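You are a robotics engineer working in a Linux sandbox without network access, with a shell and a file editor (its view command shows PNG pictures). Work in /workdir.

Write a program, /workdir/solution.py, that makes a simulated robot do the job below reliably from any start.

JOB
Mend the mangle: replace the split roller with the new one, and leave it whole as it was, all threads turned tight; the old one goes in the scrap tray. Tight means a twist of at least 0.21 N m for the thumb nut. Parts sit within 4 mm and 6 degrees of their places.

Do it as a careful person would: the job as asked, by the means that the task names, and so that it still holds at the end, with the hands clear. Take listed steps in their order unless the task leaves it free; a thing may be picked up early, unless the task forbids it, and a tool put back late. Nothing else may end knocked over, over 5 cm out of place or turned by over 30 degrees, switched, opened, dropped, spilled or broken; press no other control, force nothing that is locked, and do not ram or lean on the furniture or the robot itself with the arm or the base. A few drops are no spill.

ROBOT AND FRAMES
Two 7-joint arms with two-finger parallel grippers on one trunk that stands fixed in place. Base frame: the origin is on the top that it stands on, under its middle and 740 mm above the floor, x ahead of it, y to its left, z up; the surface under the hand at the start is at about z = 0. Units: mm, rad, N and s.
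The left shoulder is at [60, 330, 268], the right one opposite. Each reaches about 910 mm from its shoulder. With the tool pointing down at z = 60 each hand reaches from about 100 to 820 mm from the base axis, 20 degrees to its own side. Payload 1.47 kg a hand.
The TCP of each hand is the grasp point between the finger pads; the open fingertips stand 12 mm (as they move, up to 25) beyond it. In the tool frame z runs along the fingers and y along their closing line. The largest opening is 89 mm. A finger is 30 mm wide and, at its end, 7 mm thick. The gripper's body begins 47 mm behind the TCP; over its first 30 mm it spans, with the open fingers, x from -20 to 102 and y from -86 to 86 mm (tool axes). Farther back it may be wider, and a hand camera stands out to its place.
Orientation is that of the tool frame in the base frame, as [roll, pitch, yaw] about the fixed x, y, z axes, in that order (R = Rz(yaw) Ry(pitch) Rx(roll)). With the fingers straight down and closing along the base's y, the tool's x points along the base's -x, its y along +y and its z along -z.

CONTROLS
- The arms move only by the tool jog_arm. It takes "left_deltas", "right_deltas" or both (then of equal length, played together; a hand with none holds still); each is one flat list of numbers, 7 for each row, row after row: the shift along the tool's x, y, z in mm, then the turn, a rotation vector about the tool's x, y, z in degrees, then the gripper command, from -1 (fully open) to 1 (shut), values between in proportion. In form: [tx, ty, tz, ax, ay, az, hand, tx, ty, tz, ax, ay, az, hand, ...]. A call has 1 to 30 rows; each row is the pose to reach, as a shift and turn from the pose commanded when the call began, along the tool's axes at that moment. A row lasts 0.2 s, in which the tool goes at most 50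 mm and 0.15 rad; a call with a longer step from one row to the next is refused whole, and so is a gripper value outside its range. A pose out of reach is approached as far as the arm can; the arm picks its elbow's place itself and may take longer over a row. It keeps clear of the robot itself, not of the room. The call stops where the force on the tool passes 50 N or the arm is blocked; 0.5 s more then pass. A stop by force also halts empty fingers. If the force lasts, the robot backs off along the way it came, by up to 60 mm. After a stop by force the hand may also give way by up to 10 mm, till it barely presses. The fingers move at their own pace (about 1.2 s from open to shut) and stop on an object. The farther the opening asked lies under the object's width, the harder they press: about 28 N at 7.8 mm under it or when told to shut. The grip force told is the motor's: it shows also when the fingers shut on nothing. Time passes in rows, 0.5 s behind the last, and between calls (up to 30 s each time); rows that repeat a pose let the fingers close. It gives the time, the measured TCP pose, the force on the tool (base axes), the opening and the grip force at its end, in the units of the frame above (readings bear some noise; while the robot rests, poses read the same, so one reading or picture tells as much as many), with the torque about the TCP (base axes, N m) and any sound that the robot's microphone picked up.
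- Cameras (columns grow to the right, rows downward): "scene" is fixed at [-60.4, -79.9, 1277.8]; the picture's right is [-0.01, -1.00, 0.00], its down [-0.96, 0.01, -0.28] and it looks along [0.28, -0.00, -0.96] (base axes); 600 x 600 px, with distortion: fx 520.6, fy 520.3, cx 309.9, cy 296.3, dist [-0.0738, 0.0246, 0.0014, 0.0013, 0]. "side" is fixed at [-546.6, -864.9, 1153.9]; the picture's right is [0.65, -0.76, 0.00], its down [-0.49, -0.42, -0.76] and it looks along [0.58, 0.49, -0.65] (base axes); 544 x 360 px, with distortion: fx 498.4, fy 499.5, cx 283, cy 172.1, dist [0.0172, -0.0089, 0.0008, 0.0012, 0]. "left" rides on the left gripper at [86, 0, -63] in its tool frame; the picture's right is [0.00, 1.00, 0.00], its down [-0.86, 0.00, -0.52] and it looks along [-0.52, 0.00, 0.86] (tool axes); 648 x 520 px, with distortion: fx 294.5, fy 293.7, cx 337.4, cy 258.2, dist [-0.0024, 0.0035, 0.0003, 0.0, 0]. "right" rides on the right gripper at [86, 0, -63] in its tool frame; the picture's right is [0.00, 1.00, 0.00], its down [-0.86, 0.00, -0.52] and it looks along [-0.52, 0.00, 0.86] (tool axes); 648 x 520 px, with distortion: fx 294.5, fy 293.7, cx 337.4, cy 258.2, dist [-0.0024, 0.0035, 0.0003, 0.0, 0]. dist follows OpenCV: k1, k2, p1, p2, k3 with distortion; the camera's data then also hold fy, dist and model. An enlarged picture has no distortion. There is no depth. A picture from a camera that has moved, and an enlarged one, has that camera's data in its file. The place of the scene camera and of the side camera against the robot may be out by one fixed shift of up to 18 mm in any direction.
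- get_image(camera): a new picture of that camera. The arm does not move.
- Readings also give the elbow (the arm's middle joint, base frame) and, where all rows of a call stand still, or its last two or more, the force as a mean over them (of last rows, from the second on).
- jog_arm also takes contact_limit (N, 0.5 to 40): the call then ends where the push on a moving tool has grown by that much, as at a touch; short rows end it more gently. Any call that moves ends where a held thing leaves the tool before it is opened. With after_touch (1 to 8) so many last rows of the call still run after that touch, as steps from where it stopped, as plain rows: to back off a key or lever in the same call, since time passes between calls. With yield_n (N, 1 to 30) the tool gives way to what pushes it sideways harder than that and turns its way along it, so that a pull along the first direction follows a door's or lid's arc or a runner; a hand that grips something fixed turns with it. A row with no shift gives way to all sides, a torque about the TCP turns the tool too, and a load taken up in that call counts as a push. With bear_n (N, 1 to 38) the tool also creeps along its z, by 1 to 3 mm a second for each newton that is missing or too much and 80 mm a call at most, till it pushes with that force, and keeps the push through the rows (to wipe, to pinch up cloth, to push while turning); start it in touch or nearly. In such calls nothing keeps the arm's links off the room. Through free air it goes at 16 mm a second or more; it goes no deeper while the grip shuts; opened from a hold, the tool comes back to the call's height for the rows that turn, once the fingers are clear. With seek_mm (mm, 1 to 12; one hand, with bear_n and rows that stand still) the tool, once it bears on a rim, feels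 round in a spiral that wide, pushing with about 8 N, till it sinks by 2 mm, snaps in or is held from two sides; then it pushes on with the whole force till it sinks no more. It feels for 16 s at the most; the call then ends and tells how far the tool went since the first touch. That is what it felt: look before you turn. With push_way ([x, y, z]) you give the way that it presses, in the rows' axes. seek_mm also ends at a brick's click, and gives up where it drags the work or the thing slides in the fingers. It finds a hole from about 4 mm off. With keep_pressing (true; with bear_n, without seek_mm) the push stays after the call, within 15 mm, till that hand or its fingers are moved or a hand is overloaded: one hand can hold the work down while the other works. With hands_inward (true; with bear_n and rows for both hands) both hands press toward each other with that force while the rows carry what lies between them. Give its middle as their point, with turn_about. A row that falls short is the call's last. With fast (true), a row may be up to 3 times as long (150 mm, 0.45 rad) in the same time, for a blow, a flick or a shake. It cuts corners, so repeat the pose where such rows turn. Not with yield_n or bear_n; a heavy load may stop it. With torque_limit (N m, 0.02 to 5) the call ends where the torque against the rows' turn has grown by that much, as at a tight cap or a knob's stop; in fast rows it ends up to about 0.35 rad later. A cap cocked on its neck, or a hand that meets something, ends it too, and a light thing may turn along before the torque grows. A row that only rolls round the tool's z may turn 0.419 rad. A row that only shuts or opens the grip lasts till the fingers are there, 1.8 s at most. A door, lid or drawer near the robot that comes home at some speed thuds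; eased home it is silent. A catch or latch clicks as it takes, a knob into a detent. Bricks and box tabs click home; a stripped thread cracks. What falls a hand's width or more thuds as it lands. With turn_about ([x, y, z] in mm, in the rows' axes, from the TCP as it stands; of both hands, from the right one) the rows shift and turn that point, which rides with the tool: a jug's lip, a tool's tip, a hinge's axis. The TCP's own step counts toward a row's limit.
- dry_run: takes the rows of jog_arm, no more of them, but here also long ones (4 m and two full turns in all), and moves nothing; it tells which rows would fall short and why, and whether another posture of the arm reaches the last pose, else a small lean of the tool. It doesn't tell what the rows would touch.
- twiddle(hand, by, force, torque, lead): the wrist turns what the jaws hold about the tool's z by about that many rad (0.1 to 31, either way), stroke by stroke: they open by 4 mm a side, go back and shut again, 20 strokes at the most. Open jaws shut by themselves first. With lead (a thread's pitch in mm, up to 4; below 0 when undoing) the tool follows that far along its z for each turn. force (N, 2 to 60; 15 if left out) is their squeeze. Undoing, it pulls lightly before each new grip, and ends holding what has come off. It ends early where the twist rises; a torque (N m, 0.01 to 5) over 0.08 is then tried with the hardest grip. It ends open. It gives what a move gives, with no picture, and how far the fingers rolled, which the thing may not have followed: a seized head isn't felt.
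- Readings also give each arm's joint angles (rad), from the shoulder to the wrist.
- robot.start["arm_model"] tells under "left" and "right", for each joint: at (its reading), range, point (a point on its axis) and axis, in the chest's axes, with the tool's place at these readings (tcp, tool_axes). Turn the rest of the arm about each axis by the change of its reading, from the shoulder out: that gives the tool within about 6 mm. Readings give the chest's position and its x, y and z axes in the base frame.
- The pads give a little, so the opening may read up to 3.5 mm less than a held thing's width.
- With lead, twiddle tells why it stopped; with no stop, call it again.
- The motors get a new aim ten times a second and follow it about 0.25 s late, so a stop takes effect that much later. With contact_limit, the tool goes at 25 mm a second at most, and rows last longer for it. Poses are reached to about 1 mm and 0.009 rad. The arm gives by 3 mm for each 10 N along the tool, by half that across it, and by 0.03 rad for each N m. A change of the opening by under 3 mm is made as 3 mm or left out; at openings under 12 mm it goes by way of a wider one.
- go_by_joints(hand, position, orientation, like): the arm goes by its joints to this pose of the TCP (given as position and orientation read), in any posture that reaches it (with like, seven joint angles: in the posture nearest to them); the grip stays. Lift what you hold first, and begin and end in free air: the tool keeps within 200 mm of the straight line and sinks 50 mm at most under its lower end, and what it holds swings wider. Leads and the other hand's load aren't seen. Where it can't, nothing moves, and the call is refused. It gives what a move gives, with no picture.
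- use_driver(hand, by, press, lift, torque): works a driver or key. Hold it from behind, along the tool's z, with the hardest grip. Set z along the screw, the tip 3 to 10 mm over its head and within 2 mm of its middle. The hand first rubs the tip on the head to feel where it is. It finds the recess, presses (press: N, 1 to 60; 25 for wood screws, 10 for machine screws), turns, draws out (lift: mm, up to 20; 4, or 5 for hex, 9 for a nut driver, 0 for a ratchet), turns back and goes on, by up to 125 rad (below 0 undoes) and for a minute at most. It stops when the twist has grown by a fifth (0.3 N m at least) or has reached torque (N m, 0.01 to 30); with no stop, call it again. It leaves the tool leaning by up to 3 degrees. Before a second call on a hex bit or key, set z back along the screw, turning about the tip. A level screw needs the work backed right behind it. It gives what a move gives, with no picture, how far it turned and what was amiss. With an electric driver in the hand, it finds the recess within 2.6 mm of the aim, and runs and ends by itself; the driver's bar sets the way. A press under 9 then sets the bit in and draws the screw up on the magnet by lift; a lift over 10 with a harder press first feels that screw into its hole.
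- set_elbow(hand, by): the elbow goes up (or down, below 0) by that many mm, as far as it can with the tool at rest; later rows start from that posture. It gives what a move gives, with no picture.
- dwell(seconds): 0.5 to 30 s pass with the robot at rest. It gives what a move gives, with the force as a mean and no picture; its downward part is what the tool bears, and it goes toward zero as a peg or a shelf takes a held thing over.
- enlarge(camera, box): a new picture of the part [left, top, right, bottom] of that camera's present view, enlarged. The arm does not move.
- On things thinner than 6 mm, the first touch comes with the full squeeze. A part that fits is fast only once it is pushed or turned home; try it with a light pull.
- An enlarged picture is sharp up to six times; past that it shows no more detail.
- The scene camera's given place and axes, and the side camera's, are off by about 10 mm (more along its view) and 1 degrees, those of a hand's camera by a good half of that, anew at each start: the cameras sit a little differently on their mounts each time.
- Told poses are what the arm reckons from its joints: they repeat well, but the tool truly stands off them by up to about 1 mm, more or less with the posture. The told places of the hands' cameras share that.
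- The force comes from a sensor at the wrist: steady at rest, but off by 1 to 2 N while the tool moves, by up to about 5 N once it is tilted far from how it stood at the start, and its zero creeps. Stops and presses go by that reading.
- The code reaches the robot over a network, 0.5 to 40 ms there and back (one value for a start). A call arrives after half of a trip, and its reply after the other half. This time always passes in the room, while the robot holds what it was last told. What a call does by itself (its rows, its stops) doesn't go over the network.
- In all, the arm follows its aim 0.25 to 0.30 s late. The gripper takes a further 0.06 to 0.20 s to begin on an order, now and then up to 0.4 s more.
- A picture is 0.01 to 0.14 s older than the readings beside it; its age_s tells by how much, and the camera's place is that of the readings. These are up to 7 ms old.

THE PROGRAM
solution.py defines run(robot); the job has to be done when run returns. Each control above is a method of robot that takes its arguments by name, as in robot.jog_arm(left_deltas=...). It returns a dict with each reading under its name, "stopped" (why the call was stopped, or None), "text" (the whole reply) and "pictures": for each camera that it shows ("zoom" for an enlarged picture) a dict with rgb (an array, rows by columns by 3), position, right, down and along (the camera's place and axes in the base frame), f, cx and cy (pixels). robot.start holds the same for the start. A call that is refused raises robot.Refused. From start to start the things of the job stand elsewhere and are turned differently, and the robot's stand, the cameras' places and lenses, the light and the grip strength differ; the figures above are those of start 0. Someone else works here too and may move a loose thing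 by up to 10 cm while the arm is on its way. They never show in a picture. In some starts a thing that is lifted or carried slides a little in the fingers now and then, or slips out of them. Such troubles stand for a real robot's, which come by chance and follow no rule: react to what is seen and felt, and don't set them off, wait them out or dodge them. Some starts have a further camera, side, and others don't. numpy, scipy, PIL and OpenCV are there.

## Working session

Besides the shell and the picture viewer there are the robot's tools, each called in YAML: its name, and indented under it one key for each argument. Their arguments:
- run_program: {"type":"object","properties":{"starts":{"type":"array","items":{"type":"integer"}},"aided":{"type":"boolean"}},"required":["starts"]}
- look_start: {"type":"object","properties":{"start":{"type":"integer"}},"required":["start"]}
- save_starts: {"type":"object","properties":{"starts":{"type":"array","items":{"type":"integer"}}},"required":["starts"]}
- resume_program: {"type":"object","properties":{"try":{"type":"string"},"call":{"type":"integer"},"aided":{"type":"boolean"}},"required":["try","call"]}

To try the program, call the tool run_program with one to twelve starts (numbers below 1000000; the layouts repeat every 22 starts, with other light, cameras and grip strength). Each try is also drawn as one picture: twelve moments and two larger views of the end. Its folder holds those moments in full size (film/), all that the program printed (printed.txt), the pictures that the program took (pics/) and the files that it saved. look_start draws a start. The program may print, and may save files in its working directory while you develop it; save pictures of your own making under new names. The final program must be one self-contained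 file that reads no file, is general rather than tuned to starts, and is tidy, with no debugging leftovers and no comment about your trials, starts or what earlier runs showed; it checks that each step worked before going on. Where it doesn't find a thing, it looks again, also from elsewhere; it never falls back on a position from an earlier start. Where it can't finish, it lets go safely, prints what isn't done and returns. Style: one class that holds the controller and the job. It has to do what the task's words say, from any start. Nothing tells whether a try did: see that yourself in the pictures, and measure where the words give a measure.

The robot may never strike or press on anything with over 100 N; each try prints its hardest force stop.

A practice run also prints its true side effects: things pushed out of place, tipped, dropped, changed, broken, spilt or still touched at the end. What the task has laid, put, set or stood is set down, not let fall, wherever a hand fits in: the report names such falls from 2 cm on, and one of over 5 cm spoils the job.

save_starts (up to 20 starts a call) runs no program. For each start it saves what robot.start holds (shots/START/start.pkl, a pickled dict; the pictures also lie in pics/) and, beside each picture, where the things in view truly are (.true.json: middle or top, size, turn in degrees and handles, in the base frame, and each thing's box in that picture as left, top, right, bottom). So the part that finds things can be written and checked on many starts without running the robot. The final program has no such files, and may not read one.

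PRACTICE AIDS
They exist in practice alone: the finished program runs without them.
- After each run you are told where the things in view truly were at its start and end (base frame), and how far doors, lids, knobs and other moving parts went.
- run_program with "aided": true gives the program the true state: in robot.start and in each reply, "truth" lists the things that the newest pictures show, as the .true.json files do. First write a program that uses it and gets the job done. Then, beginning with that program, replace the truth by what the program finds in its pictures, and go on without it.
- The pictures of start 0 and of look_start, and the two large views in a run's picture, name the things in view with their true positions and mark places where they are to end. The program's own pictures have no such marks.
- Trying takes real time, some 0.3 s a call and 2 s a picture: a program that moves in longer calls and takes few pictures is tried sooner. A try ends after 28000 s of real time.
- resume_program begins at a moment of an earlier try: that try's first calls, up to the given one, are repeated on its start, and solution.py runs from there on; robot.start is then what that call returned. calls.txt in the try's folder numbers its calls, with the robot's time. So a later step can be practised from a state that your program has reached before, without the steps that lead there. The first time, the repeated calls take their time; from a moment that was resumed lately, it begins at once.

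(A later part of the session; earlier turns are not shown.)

```bash
cd /workdir && wc -l src/*.py && cat src/00_head.py src/10_solids.py src/20_things.py
```

```text
   108 src/00_head.py
    99 src/10_solids.py
   106 src/20_things.py
   175 src/30_vision.py
   169 src/35_search.py
   170 src/40_arms.py
   110 src/50_grips.py
   956 src/60_mender.py
  1893 total
"""Mend the mangle: strip it from the top, change the split roller, build it up again.

Lengths are in mm and angles in rad. Poses are 4 x 4 matrices in the robot's base frame. Parts are found
by fitting their shapes to the edges in the hand cameras' pictures; the arms' ways are tried on a model
of the robot and the table before they are driven.
"""
import itertools
import math
from types import SimpleNamespace as Record

import cv2
import numpy as np
from scipy.optimize import least_squares
from scipy.spatial import ConvexHull
from scipy.spatial.transform import Rotation

DEG = math.pi / 180
HANDS = ("left", "right")
UP = np.array([0.0, 0.0, 1.0])


# ---------------------------------------------------------------------------------------------- poses

def shift(x=0.0, y=0.0, z=0.0):
    pose = np.eye(4)
    pose[:3, 3] = x, y, z
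    return pose


def turn(x=0.0, y=0.0, z=0.0):
    """Pose of a rotation vector."""
    pose = np.eye(4)
    pose[:3, :3] = cv2.Rodrigues(np.array([x, y, z], float))[0]
    return pose


def inverse(pose):
    back = np.eye(4)
    back[:3, :3] = pose[:3, :3].T
    back[:3, 3] = -pose[:3, :3].T @ pose[:3, 3]
    return back


def pose_of(six):
    return shift(*six[:3]) @ turn(*six[3:])


def six_of(pose):
    return np.concatenate([pose[:3, 3], Rotation.from_matrix(pose[:3, :3]).as_rotvec()])


def moved(pose, points):
    return np.asarray(points, float) @ pose[:3, :3].T + pose[:3, 3]


def raised(pose, by):
    return shift(z=by) @ pose


def heading(pose):
    return math.atan2(pose[1, 0], pose[0, 0])


def tilt(pose):
    return math.acos(np.clip(pose[2, 2], -1, 1))


def wrapped(angle):
    return (angle + math.pi) % (2 * math.pi) - math.pi


def upright(x, y, z, yaw):
    return shift(x, y, z) @ turn(z=yaw)


def hanging(x, y, z, yaw):
    """Tool pose with the fingers straight down and the camera's side towards the heading yaw."""
    return upright(x, y, z, yaw) @ turn(x=math.pi)


def gap(a, b):
    """Distance and angle between two poses."""
    six = six_of(inverse(a) @ b)
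    return np.linalg.norm(six[:3]), np.linalg.norm(six[3:])


def between(start, goal, share, turn_share):
    six = six_of(inverse(start) @ goal)
    return start @ pose_of(np.r_[six[:3] * share, six[3:] * turn_share])


def straight(start, goal, step=45.0):
    """Poses along the straight way from start to goal, each within one row of the one before."""
    six = six_of(inverse(start) @ goal)
    count = max(1, math.ceil(np.linalg.norm(six[:3]) / step), math.ceil(np.linalg.norm(six[3:]) / 0.14))
    return [start @ pose_of(six * (index + 1) / count) for index in range(count)]


def adjoint(pose):
    """Carries a small shift and turn from a pose's own axes into the axes that the pose is given in."""
    rotation = pose[:3, :3]
    return np.block([[rotation, cross_matrix(pose[:3, 3]) @ rotation], [np.zeros((3, 3)), rotation]])


def cross_matrix(v):
    return np.array([[0, -v[2], v[1]], [v[2], 0, -v[0]], [-v[1], v[0], 0]])


# --------------------------------------------------------------------------------------------- shapes

def solid(points, colour="any"):
    """Convex body with its face planes, and its edges with the normals of the faces beside them."""
    points = np.asarray(points, float)
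    hull = ConvexHull(points)
    edges = []
    for face, neighbours in enumerate(hull.neighbors):
        for corner, other in enumerate(neighbours):
            normals = hull.equations[[face, other], :3]
            if face < other and normals[0] @ normals[1] < 0.99999:
                edges.append((points[np.delete(hull.simplices[face], corner)], normals))
    corners = points[hull.vertices]
    middle = (corners.min(0) + corners.max(0)) / 2
    return Record(corners=corners, planes=np.unique(hull.equations.round(6), axis=0), edges=edges, middle=middle,
                  radius=np.linalg.norm(corners - middle, axis=1).max(), colour=colour)


def box(xs, ys, zs, colour="any", ease=0.0):
    """Box between two values of each coordinate, its edges rounded with the radius ease."""
    corners = np.array(list(itertools.product(xs, ys, zs)), float)
    if ease:
        outward = np.sign(corners - corners.mean(0))
        bulges = np.r_[np.eye(3), (1 - np.eye(3)) / math.sqrt(2)]
        corners = ((corners - ease * outward)[:, None] + ease * outward[:, None] * bulges).reshape(-1, 3)
    return solid(corners, colour)


def rod(radius, ends, colour="any", axis=2, at=(0, 0), sides=36):
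    """Cylinder along a coordinate axis; at holds its other two coordinates."""
    ring = [(at[0] + radius * math.cos(a), at[1] + radius * math.sin(a)) for a in np.arange(sides) * 2 * math.pi / sides]
    return solid([(*point[:axis], end, *point[axis:]) for point in ring for end in ends], colour)


def depth_in(body, points):
    """How far points lie inside a convex body; below 0 outside."""
    return -(points @ body.planes[:, :3].T + body.planes[:, 3]).max(1)


def intrusion(points, things):
    """How deep points reach into things, given as (shape, pose)."""
    return max(depth_in(body, moved(inverse(pose), points)).max() for form, pose in things for body in form.solids)


def resting(form, pose):
    """A pose raised or lowered till a shape touches the table."""
    return raised(pose, -moved(pose, form.corners)[:, 2].min())


def shape(solids, spacing, bores=()):
    """A thing made of convex bodies, with points along its edges. A bore (x, y, z, radius) adds the rim of a hole
    in a top face."""
    marks = []
    for body in solids:
        found = []
        for (a, b), normals in body.edges:
            length = np.linalg.norm(b - a)
            count = round(length / spacing + 0.3)
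            for share in (np.arange(count) + 0.5) / count:
                found.append([a + share * (b - a), (b - a) / length, *normals])
        found = np.array(found)
        for other in solids:
            if other is not body:
                found = found[depth_in(other, found[:, 0]) < -0.05]
        marks.append(found)
    for x, y, z, radius in bores:
        marks.append([[(x + radius * math.cos(a), y + radius * math.sin(a), z), (-math.sin(a), math.cos(a), 0), UP, UP]
                      for a in np.arange(16) * math.pi / 8])
    marks = np.concatenate(marks)
    bend = (marks[:, 2] * marks[:, 3]).sum(1)
    return Record(solids=solids, points=marks[:, 0], tangents=marks[:, 1], normals=marks[:, 2:],
                  sharp=(bend < 0.5) | (bend > 0.99999), corners=np.concatenate([body.corners for body in solids]))


def outposts_of(form, count=40):
    """Points of a shape that lie as far from each other as they can."""
    points = np.r_[form.corners, form.points]
    chosen, apart = [], np.linalg.norm(points - points.mean(0), axis=1)
    for _ in range(count):
        chosen.append(points[apart.argmax()])
        apart = np.linalg.norm(points[:, None] - chosen, axis=2).min(1)
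    return np.array(chosen)


def joined(things):
    """One shape made of several, given as (shape, pose)."""
    solids = []
    for form, pose in things:
        for body in form.solids:
            normals = body.planes[:, :3] @ pose[:3, :3].T
            solids.append(Record(planes=np.c_[normals, body.planes[:, 3] - normals @ pose[:3, 3]], radius=body.radius,
                                 middle=moved(pose, body.middle), corners=moved(pose, body.corners), colour=body.colour))
    return Record(solids=solids, corners=np.concatenate([body.corners for body in solids]),
                  points=np.concatenate([moved(pose, form.points) for form, pose in things]),
                  tangents=np.concatenate([form.tangents @ pose[:3, :3].T for form, pose in things]),
                  normals=np.concatenate([form.normals @ pose[:3, :3].T for form, pose in things]),
                  sharp=np.concatenate([form.sharp for form, _ in things]))


def frame_shape():
    """The mangle's frame with the crank roller: x runs along the rollers, the origin lies on the table."""
    solids = [box((-140, 140), (-70, 70), (0, 12), "blue", ease=2.5), rod(22, (-99.7, 99.7), None, axis=0, at=(0, 85)),
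              solid([(x, y, z) for x in (-112, 112) for y, z in ((-42, 39), (42, 39), (0, 56))], None)]
    for end in (1, -1):
        faces = (112 * end, 128 * end)
        solids.append(rod(2.95, (202, 234), None, at=(120 * end, 20 * end), sides=16))
        solids.append(solid([(x, y, z) for x in faces for y, z in ((-60, 12), (60, 12), (-42, 79), (42, 79))], "blue"))
        for side in (1, -1):
            cheek = [(x, side * y, z) for x in faces for y in (7, 33.5) for z in (110, 199)]
            top = [(x, side * y, 202) for x in (112.4 * end, 127.6 * end) for y in (8.8, 30)]
            haunch = [(x, side * y, z) for x in faces for y, z in ((7, 79), (42, 79), (33.5, 110), (7, 110))]
            solids += [solid(cheek + top, "blue"), solid(haunch, "blue")]
    return shape(solids, 4)


def spring_shape():
    stations = [0, 11, 28, 45, 62, 80, 104, 128]
    solids = [box((-11, 11), (-7.5, 7.5), (7.4, 22.5), ease=0.5)]
    for end, (inner, outer) in itertools.product((1, -1), zip(stations[1:], stations[2:])):
        thickness = 3 * (1 + (outer <= 80) + (outer <= 45))
        solids.append(solid([(end * x, y, 12.5 * max(0, 1 - (x / 104) ** 2) + z)
                             for x in (inner, outer) for y in (-5.9, 5.9) for z in (0, thickness)]))
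    return shape(solids, 2.5)


def roller_shape(colour):
    return shape([rod(22, (-99.7, 99.7), colour, axis=0), rod(15.8, (-109.5, 109.5), None, axis=0),
                  rod(6.1, (-136, 136), None, axis=0, sides=16)], 4)


def tray_shape():
    """Only the tray's floor and rim show edges; its walls hide what is behind them."""
    def walls(heights, corner):
        return [*(box((corner - 154, 154 - corner), (53 * side, 54 * side), heights, None) for side in (1, -1)),
                *(box((153 * end, 154 * end), (corner - 54, 54 - corner), heights, None) for end in (1, -1))]

    form = shape([box((-151, 151), (-51, 51), (0, 5), "pale"), *walls((25.5, 26), 6)], 5)
    form.solids += walls((0, 25.5), 0)
    return form


def finger_shape(opening):
    """What the fingers hide from the hand's camera, in the tool's frame."""
    half, tip = opening / 2, fingertip(opening)
    joints = ((16.5, -0.7, 8.5, -30, 1), (17, -0.7, 15, -62, -20), (20, -4, 30, -85, -48))
    fingers = [box((-x, x), (side * (half + inner), side * (half + outer)), (tip + back, tip + front))
               for x, inner, outer, back, front in joints for side in (1, -1)]
    return Record(solids=[*fingers, box((-20, 20), (-50, 50), (-60, -46))])


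def fingertip(opening):
    """How far the fingertips stand beyond the TCP."""
    return math.sqrt(55 ** 2 - (opening / 2 - 9) ** 2) - 30


def kind_of(form, levels, repeat=math.pi, extra=(), tumbles=(), **facts):
    """A kind of thing. It is looked for in slices at the levels, and looks the same after a turn by repeat.
    The boxes round its bodies, and the extra ones, are what the arms keep clear of. Its rests are the poses in
    which it can lie on the table: upright, and after each of the tumbles (degrees about its x and y)."""
    boxes = np.array([(body.corners.min(0), body.corners.max(0)) for body in (*form.solids, *extra)])
    rests = [resting(form, turn(*np.radians(tumble))) for tumble in ((0, 0), *tumbles)]
    return Record(form=form, levels=levels, repeat=repeat, boxes=boxes, rests=rests, outposts=outposts_of(form),
                  middle=(form.corners.min(0) + form.corners.max(0)) / 2, brass=form.solids[0].colour == "brass", **facts)


# A part is gripped at its width, at the height pinch over its origin, which then lies depth beyond the TCP. The
# camera's side of the hand points to one of its headings. It enters the mangle with its origin at the height entry.
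FRAME = kind_of(frame_shape(), (6, 150, 210), extra=[box((-205, 205), (-20, 20), (15, 105))])
NUT = kind_of(shape([rod(14.9, (5, 17), "brass"), rod(8.2, (0, 5), "brass")], 2, bores=[(0, 0, 17, 2.7)]), (11,), repeat=0,
              tumbles=((90, 0), (180, 0)), width=30, weight=0.6, pinch=11, depth=17, headings=(0,), along=0, entry=234, play=0.5)
BAR = kind_of(shape([box((-104, 104), (-18, 18), (0, 16), "wood", ease=1.75),
                     *(box((101.1 * end, 139 * end), (-33, 33), (0, 16), "wood") for end in (1, -1))],
                    3, bores=[(120, 20, 16, 3.55), (-120, -20, 16, 3.55)]), (8,),
              width=36, weight=1.6, pinch=8, depth=19, headings=(0, math.pi), along=32, entry=234, play=0.6)
SPRING = kind_of(spring_shape(), (2, 8, 14), tumbles=((90, 0), (180, 0)),
                 width=15, weight=1.35, pinch=15, depth=16, headings=(0, math.pi), along=0, entry=202, play=1.2)
BLOCK = kind_of(shape([box((-9.1, 9.1), (-5.8, 5.8), (0, 43.8), "brass", ease=0.5),
                       box((-14.4, -9.1), (-14.9, 14.9), (20, 44), "brass", ease=0.5),
                       box((9.1, 14.6), (-14.9, 14.9), (20, 52), "brass", ease=0.5)], 1.5), (10, 35), repeat=2 * math.pi,
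                tumbles=((90, 0), (-90, 0), (0, 90), (0, -90), (0, -161.2)), width=29, weight=1.3, pinch=38, depth=18,
                headings=(math.pi / 2, -math.pi / 2), along=0, entry=202, play=1.2)
ROLLER = kind_of(roller_shape("pale"), (0,),
                 width=44, weight=6.0, pinch=0, depth=12, headings=(0, math.pi), along=0, entry=208, play=2.2)
TRAY = kind_of(tray_shape(), (3,))
REST = kind_of(shape([box((-130, 130), (-30, 30), (0, 8), "wood"),
                      *(box((114 * end, 126 * end), (-20, 20), (8, 37), "wood") for end in (1, -1))], 5), (6,))
LEAFLET = kind_of(shape([solid([(x, y + thick, z) for x in (-211, 211) for y, z in ((-97, 0), (56, 261)) for thick in (0, 2)],
                               "pale")], 8), (25, 130, 240), repeat=2 * math.pi)
LEAFLET.boxes = np.array([((-215, 0.59 * z - 102, 0), (215, 102, z + 45)) for z in range(0, 265, 45)])

STACK = (("first thumb nut", NUT, upright(120, 20, 218, 0)),
         ("second thumb nut", NUT, upright(-120, -20, 218, math.pi)),
         ("top bar", BAR, shift(z=202)),
         ("leaf spring", SPRING, shift(z=178)),
         ("first bearing block", BLOCK, shift(120, 0, 134)),
         ("second bearing block", BLOCK, upright(-120, 0, 134, math.pi)))
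ROLLER_SEAT = shift(z=128.6)
TRAY_SEAT = shift(z=26)
BLOCK_LEAN = shift(z=20) @ turn(y=-2 * DEG) @ shift(z=-20)  # swings a block's foot outward, past the roller's collar
SPRING_FLIP = shift(z=3) @ turn(x=math.pi)  # the spring upside down in its slots
SEAT_SPREAD = (1.5, 1.5, 0.7, 0.004, 0.004, 0.015)
THREAD_TURNS, THREAD_PITCH = 6.0, 1.0
TIGHT_TWIST, WANTED_TWIST = 0.21, 0.28
```

```bash
cd /workdir && cat src/35_search.py src/50_grips.py
```

```text
def colour_masks(view):
    """Sort the pixels by their colour against the table's, which is the greenest large area."""
    logs = np.log(cv2.GaussianBlur(view.rgb.astype(np.float32), (0, 0), 1.0) + 6)
    tints = logs @ np.array([[1, 0, 0], [-1, -1, 1], [0, 1, 0]], np.float32)
    some = tints[::4, ::4].reshape(-1, 3)
    some = some[some[:, 2] >= np.percentile(some[:, 2], 20)]
    green = -some[:, 0] - 0.45 * some[:, 1]
    table = np.median(some[green >= np.percentile(green, 85)], axis=0)
    for _ in range(3):
        apart = np.abs(some - table)[:, :2].max(1)
        table = np.median(some[apart <= apart.min() + 0.05], axis=0)
    red, blue, light = np.moveaxis(tints - table, 2, 0)
    bare = (np.hypot(red, blue) < 0.08) & (light > -0.7)
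    masks = {"table": bare, "any": ~bare, "blue": (blue - 1.5 * red > 0.2) & (light < -0.2), "wood": (red > 0.1) & (blue < 0.06),
             "pale": (red > 0.04) & (red < 0.22) & (blue > 0.07) & (blue < 0.3) & (light > -0.6),
             "brass": (red > 0.08) & (blue < -0.1 - 0.8 * red) & (light > -1.5)}
    return {colour: mask.astype(np.uint8) for colour, mask in masks.items()}


def unhidden(view, things):
    """Mask of the pixels that show neither the robot nor the things, given as (shape, pose)."""
    mask = np.ones(view.rgb.shape[:2], np.uint8)
    for pixel, depth, radius in zip(*project(view, view.balls.centres), view.balls.radii):
        if depth > radius + 30:
            cv2.circle(mask, tuple(pixel.astype(int).tolist()), int(1.25 * radius * view.lens[0, 0] / depth), 0, -1)
    for form, pose in (*things, *view.covers):
        for body in form.solids:
            pixels, depth = project(view, moved(pose, body.corners))
            if (depth > 5).sum() > 2:
                cv2.fillConvexPoly(mask, cv2.convexHull(pixels[depth > 5].astype(np.int32)), 0)
    return cv2.erode(mask, np.ones((5, 5), np.uint8))


def share_beside_table(views, form, pose, others):
    """The share of a shape's outline that has the bare table beside it in the views."""
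    flags = [False]
    for view in views:
        edges = visible_edges(view, form, pose, others)
        pixels = edges.pixels + np.multiply.outer((-3, 3), edges.across)
        columns, rows = np.rint(pixels[:, edges.outline]).astype(int).T
        flags += list(view.colours["table"][rows, columns].any(1))
    return np.mean(flags)


def grid_of(xs, ys):
    return np.dstack([*np.meshgrid(xs, ys), np.zeros((len(ys), len(xs)))])


def colour_counts(views, masks, colour, points):
    """How many views show each point of a grid, and how many of them show it in the colour."""
    seen, hits = np.zeros((2, *points.shape[:2]), np.float32)
    for view, mask in zip(views, masks):
        pixels, depth = project(view, points)
        states = cv2.remap(mask * (1 + view.colours[colour]), pixels.astype(np.float32), None, cv2.INTER_NEAREST) * (depth > 20)
        seen += states > 0
        hits += states > 1
    return seen, hits


def likely_poses(views, masks, kind, form, lying, grid, allowed):
    """Where on the grid a shape that lies this way matches the colours in the views best: (score, pose), best first."""
    cell = grid[0, 1, 0] - grid[0, 0, 0]
    corners = moved(lying, form.corners)
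    steps = np.arange(-1, 1.001, 1 / (np.abs(corners[:, :2]).max() * 1.15 // cell + 6))
    steps *= cell / (steps[1] - steps[0])
    patch, layers = grid_of(steps, steps), []
    for z in moved(lying, [(0, 0, level) for level in kind.levels])[:, 2]:
        local = moved(inverse(lying), patch.reshape(-1, 3) + z * UP)
        for colour in {body.colour for body in form.solids} - {None}:
            inside = np.any([depth_in(body, local) > -cell / 3 for body in form.solids if body.colour == colour], axis=0)
            if inside.any():
                inside = inside.reshape(patch.shape[:2]).astype(np.float32)
                ring = cv2.dilate(inside, np.ones((9, 9))) - cv2.dilate(inside, np.ones((3, 3)))
                seen, hits = colour_counts(views, masks, colour, grid + z * UP)
                layers.append(((hits - seen / 2) / (seen + 0.2), inside / inside.sum() - ring / ring.sum()))
    best, yaws = np.full(grid.shape[:2], -1.0), np.zeros(grid.shape[:2])
    for yaw in np.arange(0, (2 * math.pi if tilt(lying) > 0.5 else kind.repeat) + 1e-3, 6 * DEG):
        spin = cv2.getRotationMatrix2D((len(steps) // 2,) * 2, -yaw / DEG, 1)
        score = sum(cv2.filter2D(evidence, -1, cv2.warpAffine(kernel, spin, kernel.shape), borderType=cv2.BORDER_CONSTANT)
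                    for evidence, kernel in layers) / len(layers)
        yaws[score > best] = yaw
        best = np.maximum(best, score)
    best[~allowed] = -1
    found = []
    most, least, share = (6, 0.1, 0.4) if kind is LEAFLET else (3, 0.15, 0.6)
    while len(found) < most and best.max() > max([least] + [share * score for score, _ in found]):
        peak = np.unravel_index(best.argmax(), best.shape)
        found.append((best[peak], upright(*grid[peak], yaws[peak]) @ lying))
        local = moved(inverse(upright(*grid[peak], yaws[peak])), grid)
        best[np.hypot(local[..., 0] / max(10 * cell, 0.7 * corners[:, 0].max()), local[..., 1] / (10 * cell)) < 1] = -1
    return found




def brass_share(views, masks, points, others):
    """For each view, the share of brass among the points that it shows; nan where it shows few."""
    shares = []
    for view, mask in zip(views, masks):
        seen, hits = colour_counts([view], [mask], "brass", points[None])
        seen = (seen[0] > 0) & ~hidden(view.pose[:3, 3], points, others)
        shares.append(hits[0, seen].mean() if seen.mean() > 0.4 else np.nan)
    return np.array(shares)


def brass_spots(views, masks, others):
    """Points at any height at which several views show brass, best first."""
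    points = [np.zeros((1, 3))]
    for view, mask in zip(views, masks):
        _, _, stats, centres = cv2.connectedComponentsWithStats(mask * view.colours["brass"])
        for centre in centres[1:][stats[1:, cv2.CC_STAT_AREA] > 30]:
            eye, ray = view.pose[:3, 3], view.pose[:3, :3] @ np.linalg.solve(view.lens, (*centre, 1))
            if ray[2] < -0.2:
                points.append(eye + np.outer((np.arange(8, 260, 3) - eye[2]) / ray[2], ray))
    points = np.concatenate(points)
    clouds = points[:, None] + 7 * np.r_[np.eye(3), -np.eye(3), np.zeros((1, 3))]
    score, found = np.zeros(len(points)), []
    for view, mask in zip(views, masks):
        seen, hits = colour_counts([view], [mask], "brass", clouds)
        score += hits.mean(1) - 0.5 * (seen - hits).mean(1) * ~hidden(view.pose[:3, 3], points, others)
    while len(found) < 2 and score.max() > 1.3:
        found.append(points[score.argmax()])
        score[np.linalg.norm(points - found[-1], axis=1) < 40] = 0
    return found


def brass_poses(views, masks, kind, spot):
    """Poses near a spot in which a small part, turned any way, lies best within the brass of the views."""
    random, points = np.random.default_rng(0), 0.9 * (kind.outposts - kind.middle)
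    places, turns = np.tile(spot, (12, 1)), Rotation.random(12, random)
    for width, angle in ((3, 2.0), (3, 2.0), (2.5, 0.3), (1.5, 0.15), (0.8, 0.08)):
        tried_places = places.repeat(400, axis=0) + width * random.normal(size=(4800, 3))
        tried_turns = Rotation.from_rotvec(angle * random.normal(size=(4800, 3))) * turns[np.arange(12).repeat(400)]
        clouds = tried_places[:, None] + points @ np.swapaxes(tried_turns.as_matrix(), 1, 2)
        score = colour_counts(views, masks, "brass", clouds)[1].mean(1) - 0.1 * np.maximum(-clouds[..., 2].min(1), 0)
        best = score.reshape(12, 400).argmax(1) + 400 * np.arange(12)
        places, turns = tried_places[best], tried_turns[best]
    return [pose_of(np.r_[places[index], turns[index].as_rotvec()]) @ shift(*-kind.middle) for index in np.argsort(-score[best])]


def dropped(kind, pose, things):
    """A pose lowered from high over the table till a part meets one of the things or the table."""
    pose = raised(resting(kind.form, pose), 240)
    for _ in range(60):
        if intrusion(moved(pose, kind.form.points), things) > 1:
            break
        pose = raised(pose, -4)
    return pose


def is_at_rest(kind, pose):
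    return any(np.allclose(pose[2], rest[2], atol=0.01) for rest in kind.rests)


def spreads_of(kind, guess):
    """How far a guessed pose may be off in a rough fit, or None if it needs none, and in the fine one."""
    if kind is FRAME:
        return None, [15, 15, 6, 0.012, 0.012, 0.08]
    if kind is ROLLER:
        return None, [8, 6, 6, 0.001, 0.05, 0.06]
    if kind is TRAY or kind is REST or kind is LEAFLET:
        return [20, 20, 1.5, 0.003, 0.003, 0.08], [8, 8, 2, 0.005, 0.005, 0.04]
    if is_at_rest(kind, guess):
        return None, [8, 8, 0, 0, 0, 0.06] if is_long(kind) else [3, 3, 0, 0, 0, 0.25]
    if is_long(kind):
        return [10, 10, 8, 0.25, 0.06, 0.06], [4, 3, 3, 0.1, 0.02, 0.02]
    return None, [2.5, 2.5, 2.5, 0.15, 0.15, 0.15]
# ---------------------------------------------------------------------------------------------- grips

def grips_of(kind, tilted):
    """Tool poses in a part's own frame with what each costs: the plain ones, or also those that lean along the part."""
    pitches = np.array([0, 12, -12, 24, -24, 36, 48]) * DEG if tilted else (0,)
    offsets = (0, -18, -36, 18) if tilted and kind is ROLLER else (0,)
    return [(hanging(0, 0, kind.pinch, yaw) @ shift(x=kind.along + offset) @ turn(y=pitch) @ shift(z=-kind.depth - 10 * abs(pitch)),
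             6 * abs(pitch) + abs(offset) / 9) for yaw, pitch, offset in itertools.product(kind.headings, pitches, offsets)]


def is_workable(kind, tool, room):
    """Whether a hand points down enough to work on the table, with its closing line level and some room under it."""
    if tool[2, 2] > -0.55 or abs(tool[2, 1]) > 0.1:
        return False
    balls = hand_balls(kind.width)
    return (moved(tool, balls[:, :3])[:, 2] - balls[:, 3]).min() > room


def best_rest(kind, grip, room=-3.5):
    """The most upright way in which a part can be set down with a grip. A spring that is held upside down is set
    on an edge, from which it tips onto its side."""
    rest = min(kind.rests, key=lambda rest: tilt(rest) + 10 * (not is_workable(kind, rest @ grip, room)))
    return resting(kind.form, turn(x=128 * DEG)) if kind is SPRING and tilt(rest) > 2.5 else rest


def righting_grips(kind, pose):
    """Tool poses in the frame of a toppled part. Those cost least with which it can be set down most upright.
    The spring can't be: from its side it is taken by the clip's top and bottom, and goes into the mangle from a level hand."""
    if kind is SPRING and tilt(pose) > 2.5:
        return [(upright(0, 0, 13.5 - fingertip(kind.width), yaw), 0) for yaw in kind.headings]
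    if kind is SPRING:
        lying = shift(z=kind.pinch) @ turn(x=-math.pi / 2)
        return [(lying @ hanging(0, 0, 0, yaw) @ turn(y=pitch) @ shift(z=-19.5 - 14 * abs(pitch)), 6 * abs(pitch))
                for pitch, yaw in itertools.product(np.radians([0, 15, -15, 30]), kind.headings)]
    grips = []
    for yaw, pitch in itertools.product(np.arange(4) * 90 * DEG, np.arange(5, 360, 10) * DEG):
        centred = hanging(0, 0, kind.pinch - 3 * (kind is BLOCK), yaw) @ turn(y=pitch)
        for offset, depth in itertools.product((0, 5, 11), (20, 22.5)) if (pose @ centred)[2, 0] > -0.1 else ():
            grip = centred @ shift(x=offset, z=-depth)
            if is_workable(kind, pose @ grip, 1.5):
                grips.append((grip, 15 * tilt(best_rest(kind, grip, -1)) + offset / 10 + (depth - 20) / 2))
    return sorted(grips, key=lambda entry: entry[1])


def same_poses(kind, pose, tilted):
    """The poses that a round part may as well be said to have, with what it costs to take it so."""
    if kind is NUT:
        return [(pose @ turn(z=angle), 0) for angle in np.arange(12) * 30 * DEG]
    if kind is ROLLER and tilted:
        return [(pose @ turn(x=angle), 6 * abs(angle)) for angle in np.arange(-4, 5) * 8 * DEG]
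    return [(pose, 0)]


def aligned(kind, pose, like):
    """A round part's pose, spun about its own axis to be most like another."""
    if kind is NUT:
        return pose @ turn(z=heading(inverse(pose) @ like))
    return pose


def is_near(kind, a, b, distance, angle):
    apart = gap(a, aligned(kind, b, a))
    return apart[0] < distance and apart[1] < angle


def same_seats(kind, seat):
    """The poses that are as good as a part's seat."""
    return [seat @ turn(z=angle) for angle in np.arange(0, 6.2, kind.repeat or 30 * DEG)]


def backed(tool, by):
    """A tool pose drawn back as steeply as the fingers slide along what lies between them."""
    way = UP - tool[2, 1] * tool[:3, 1] - tool[2, 1] ** 2 * tool[:3, 2]
    return shift(*way * by / np.linalg.norm(way)) @ tool


def is_long(kind):
    return bool(kind.boxes[:, 1, 0].max() > 100)


def hover_height(kind):
    """The height of a part's origin at which it passes clear over the studs."""
    return 254 - kind.boxes[:, 0, 2].min()


def thread_height(turns):
    """How far a nut stands over its seat after so many turns of undoing."""
    return np.clip(turns, 0, THREAD_TURNS) * THREAD_PITCH


def viewpoint(target, yaw, height):
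    """The hanging tool pose at a height from which the hand's camera looks at a point."""
    return hanging(target[0], target[1], height, yaw) @ shift(x=0.6 * (height + 63 - target[2]) - 86)


def travel_time(start, goal):
    distance, angle = gap(start, goal)
    return max(distance / 220, angle / 0.7)


def path_time(path, laden):
    """The seconds that a path takes. With a load they count the more, the higher it is carried."""
    return sum(0.2 + 0.6 * laden * (pose[2, 3] / 280) ** 2 for pose in path)


def crowding(room, wanted):
    """Cost of a narrow place; endless where there is no room."""
    return np.where(room > 0, 4 * np.maximum(1 - room / wanted, 0) ** 2, np.inf)
```

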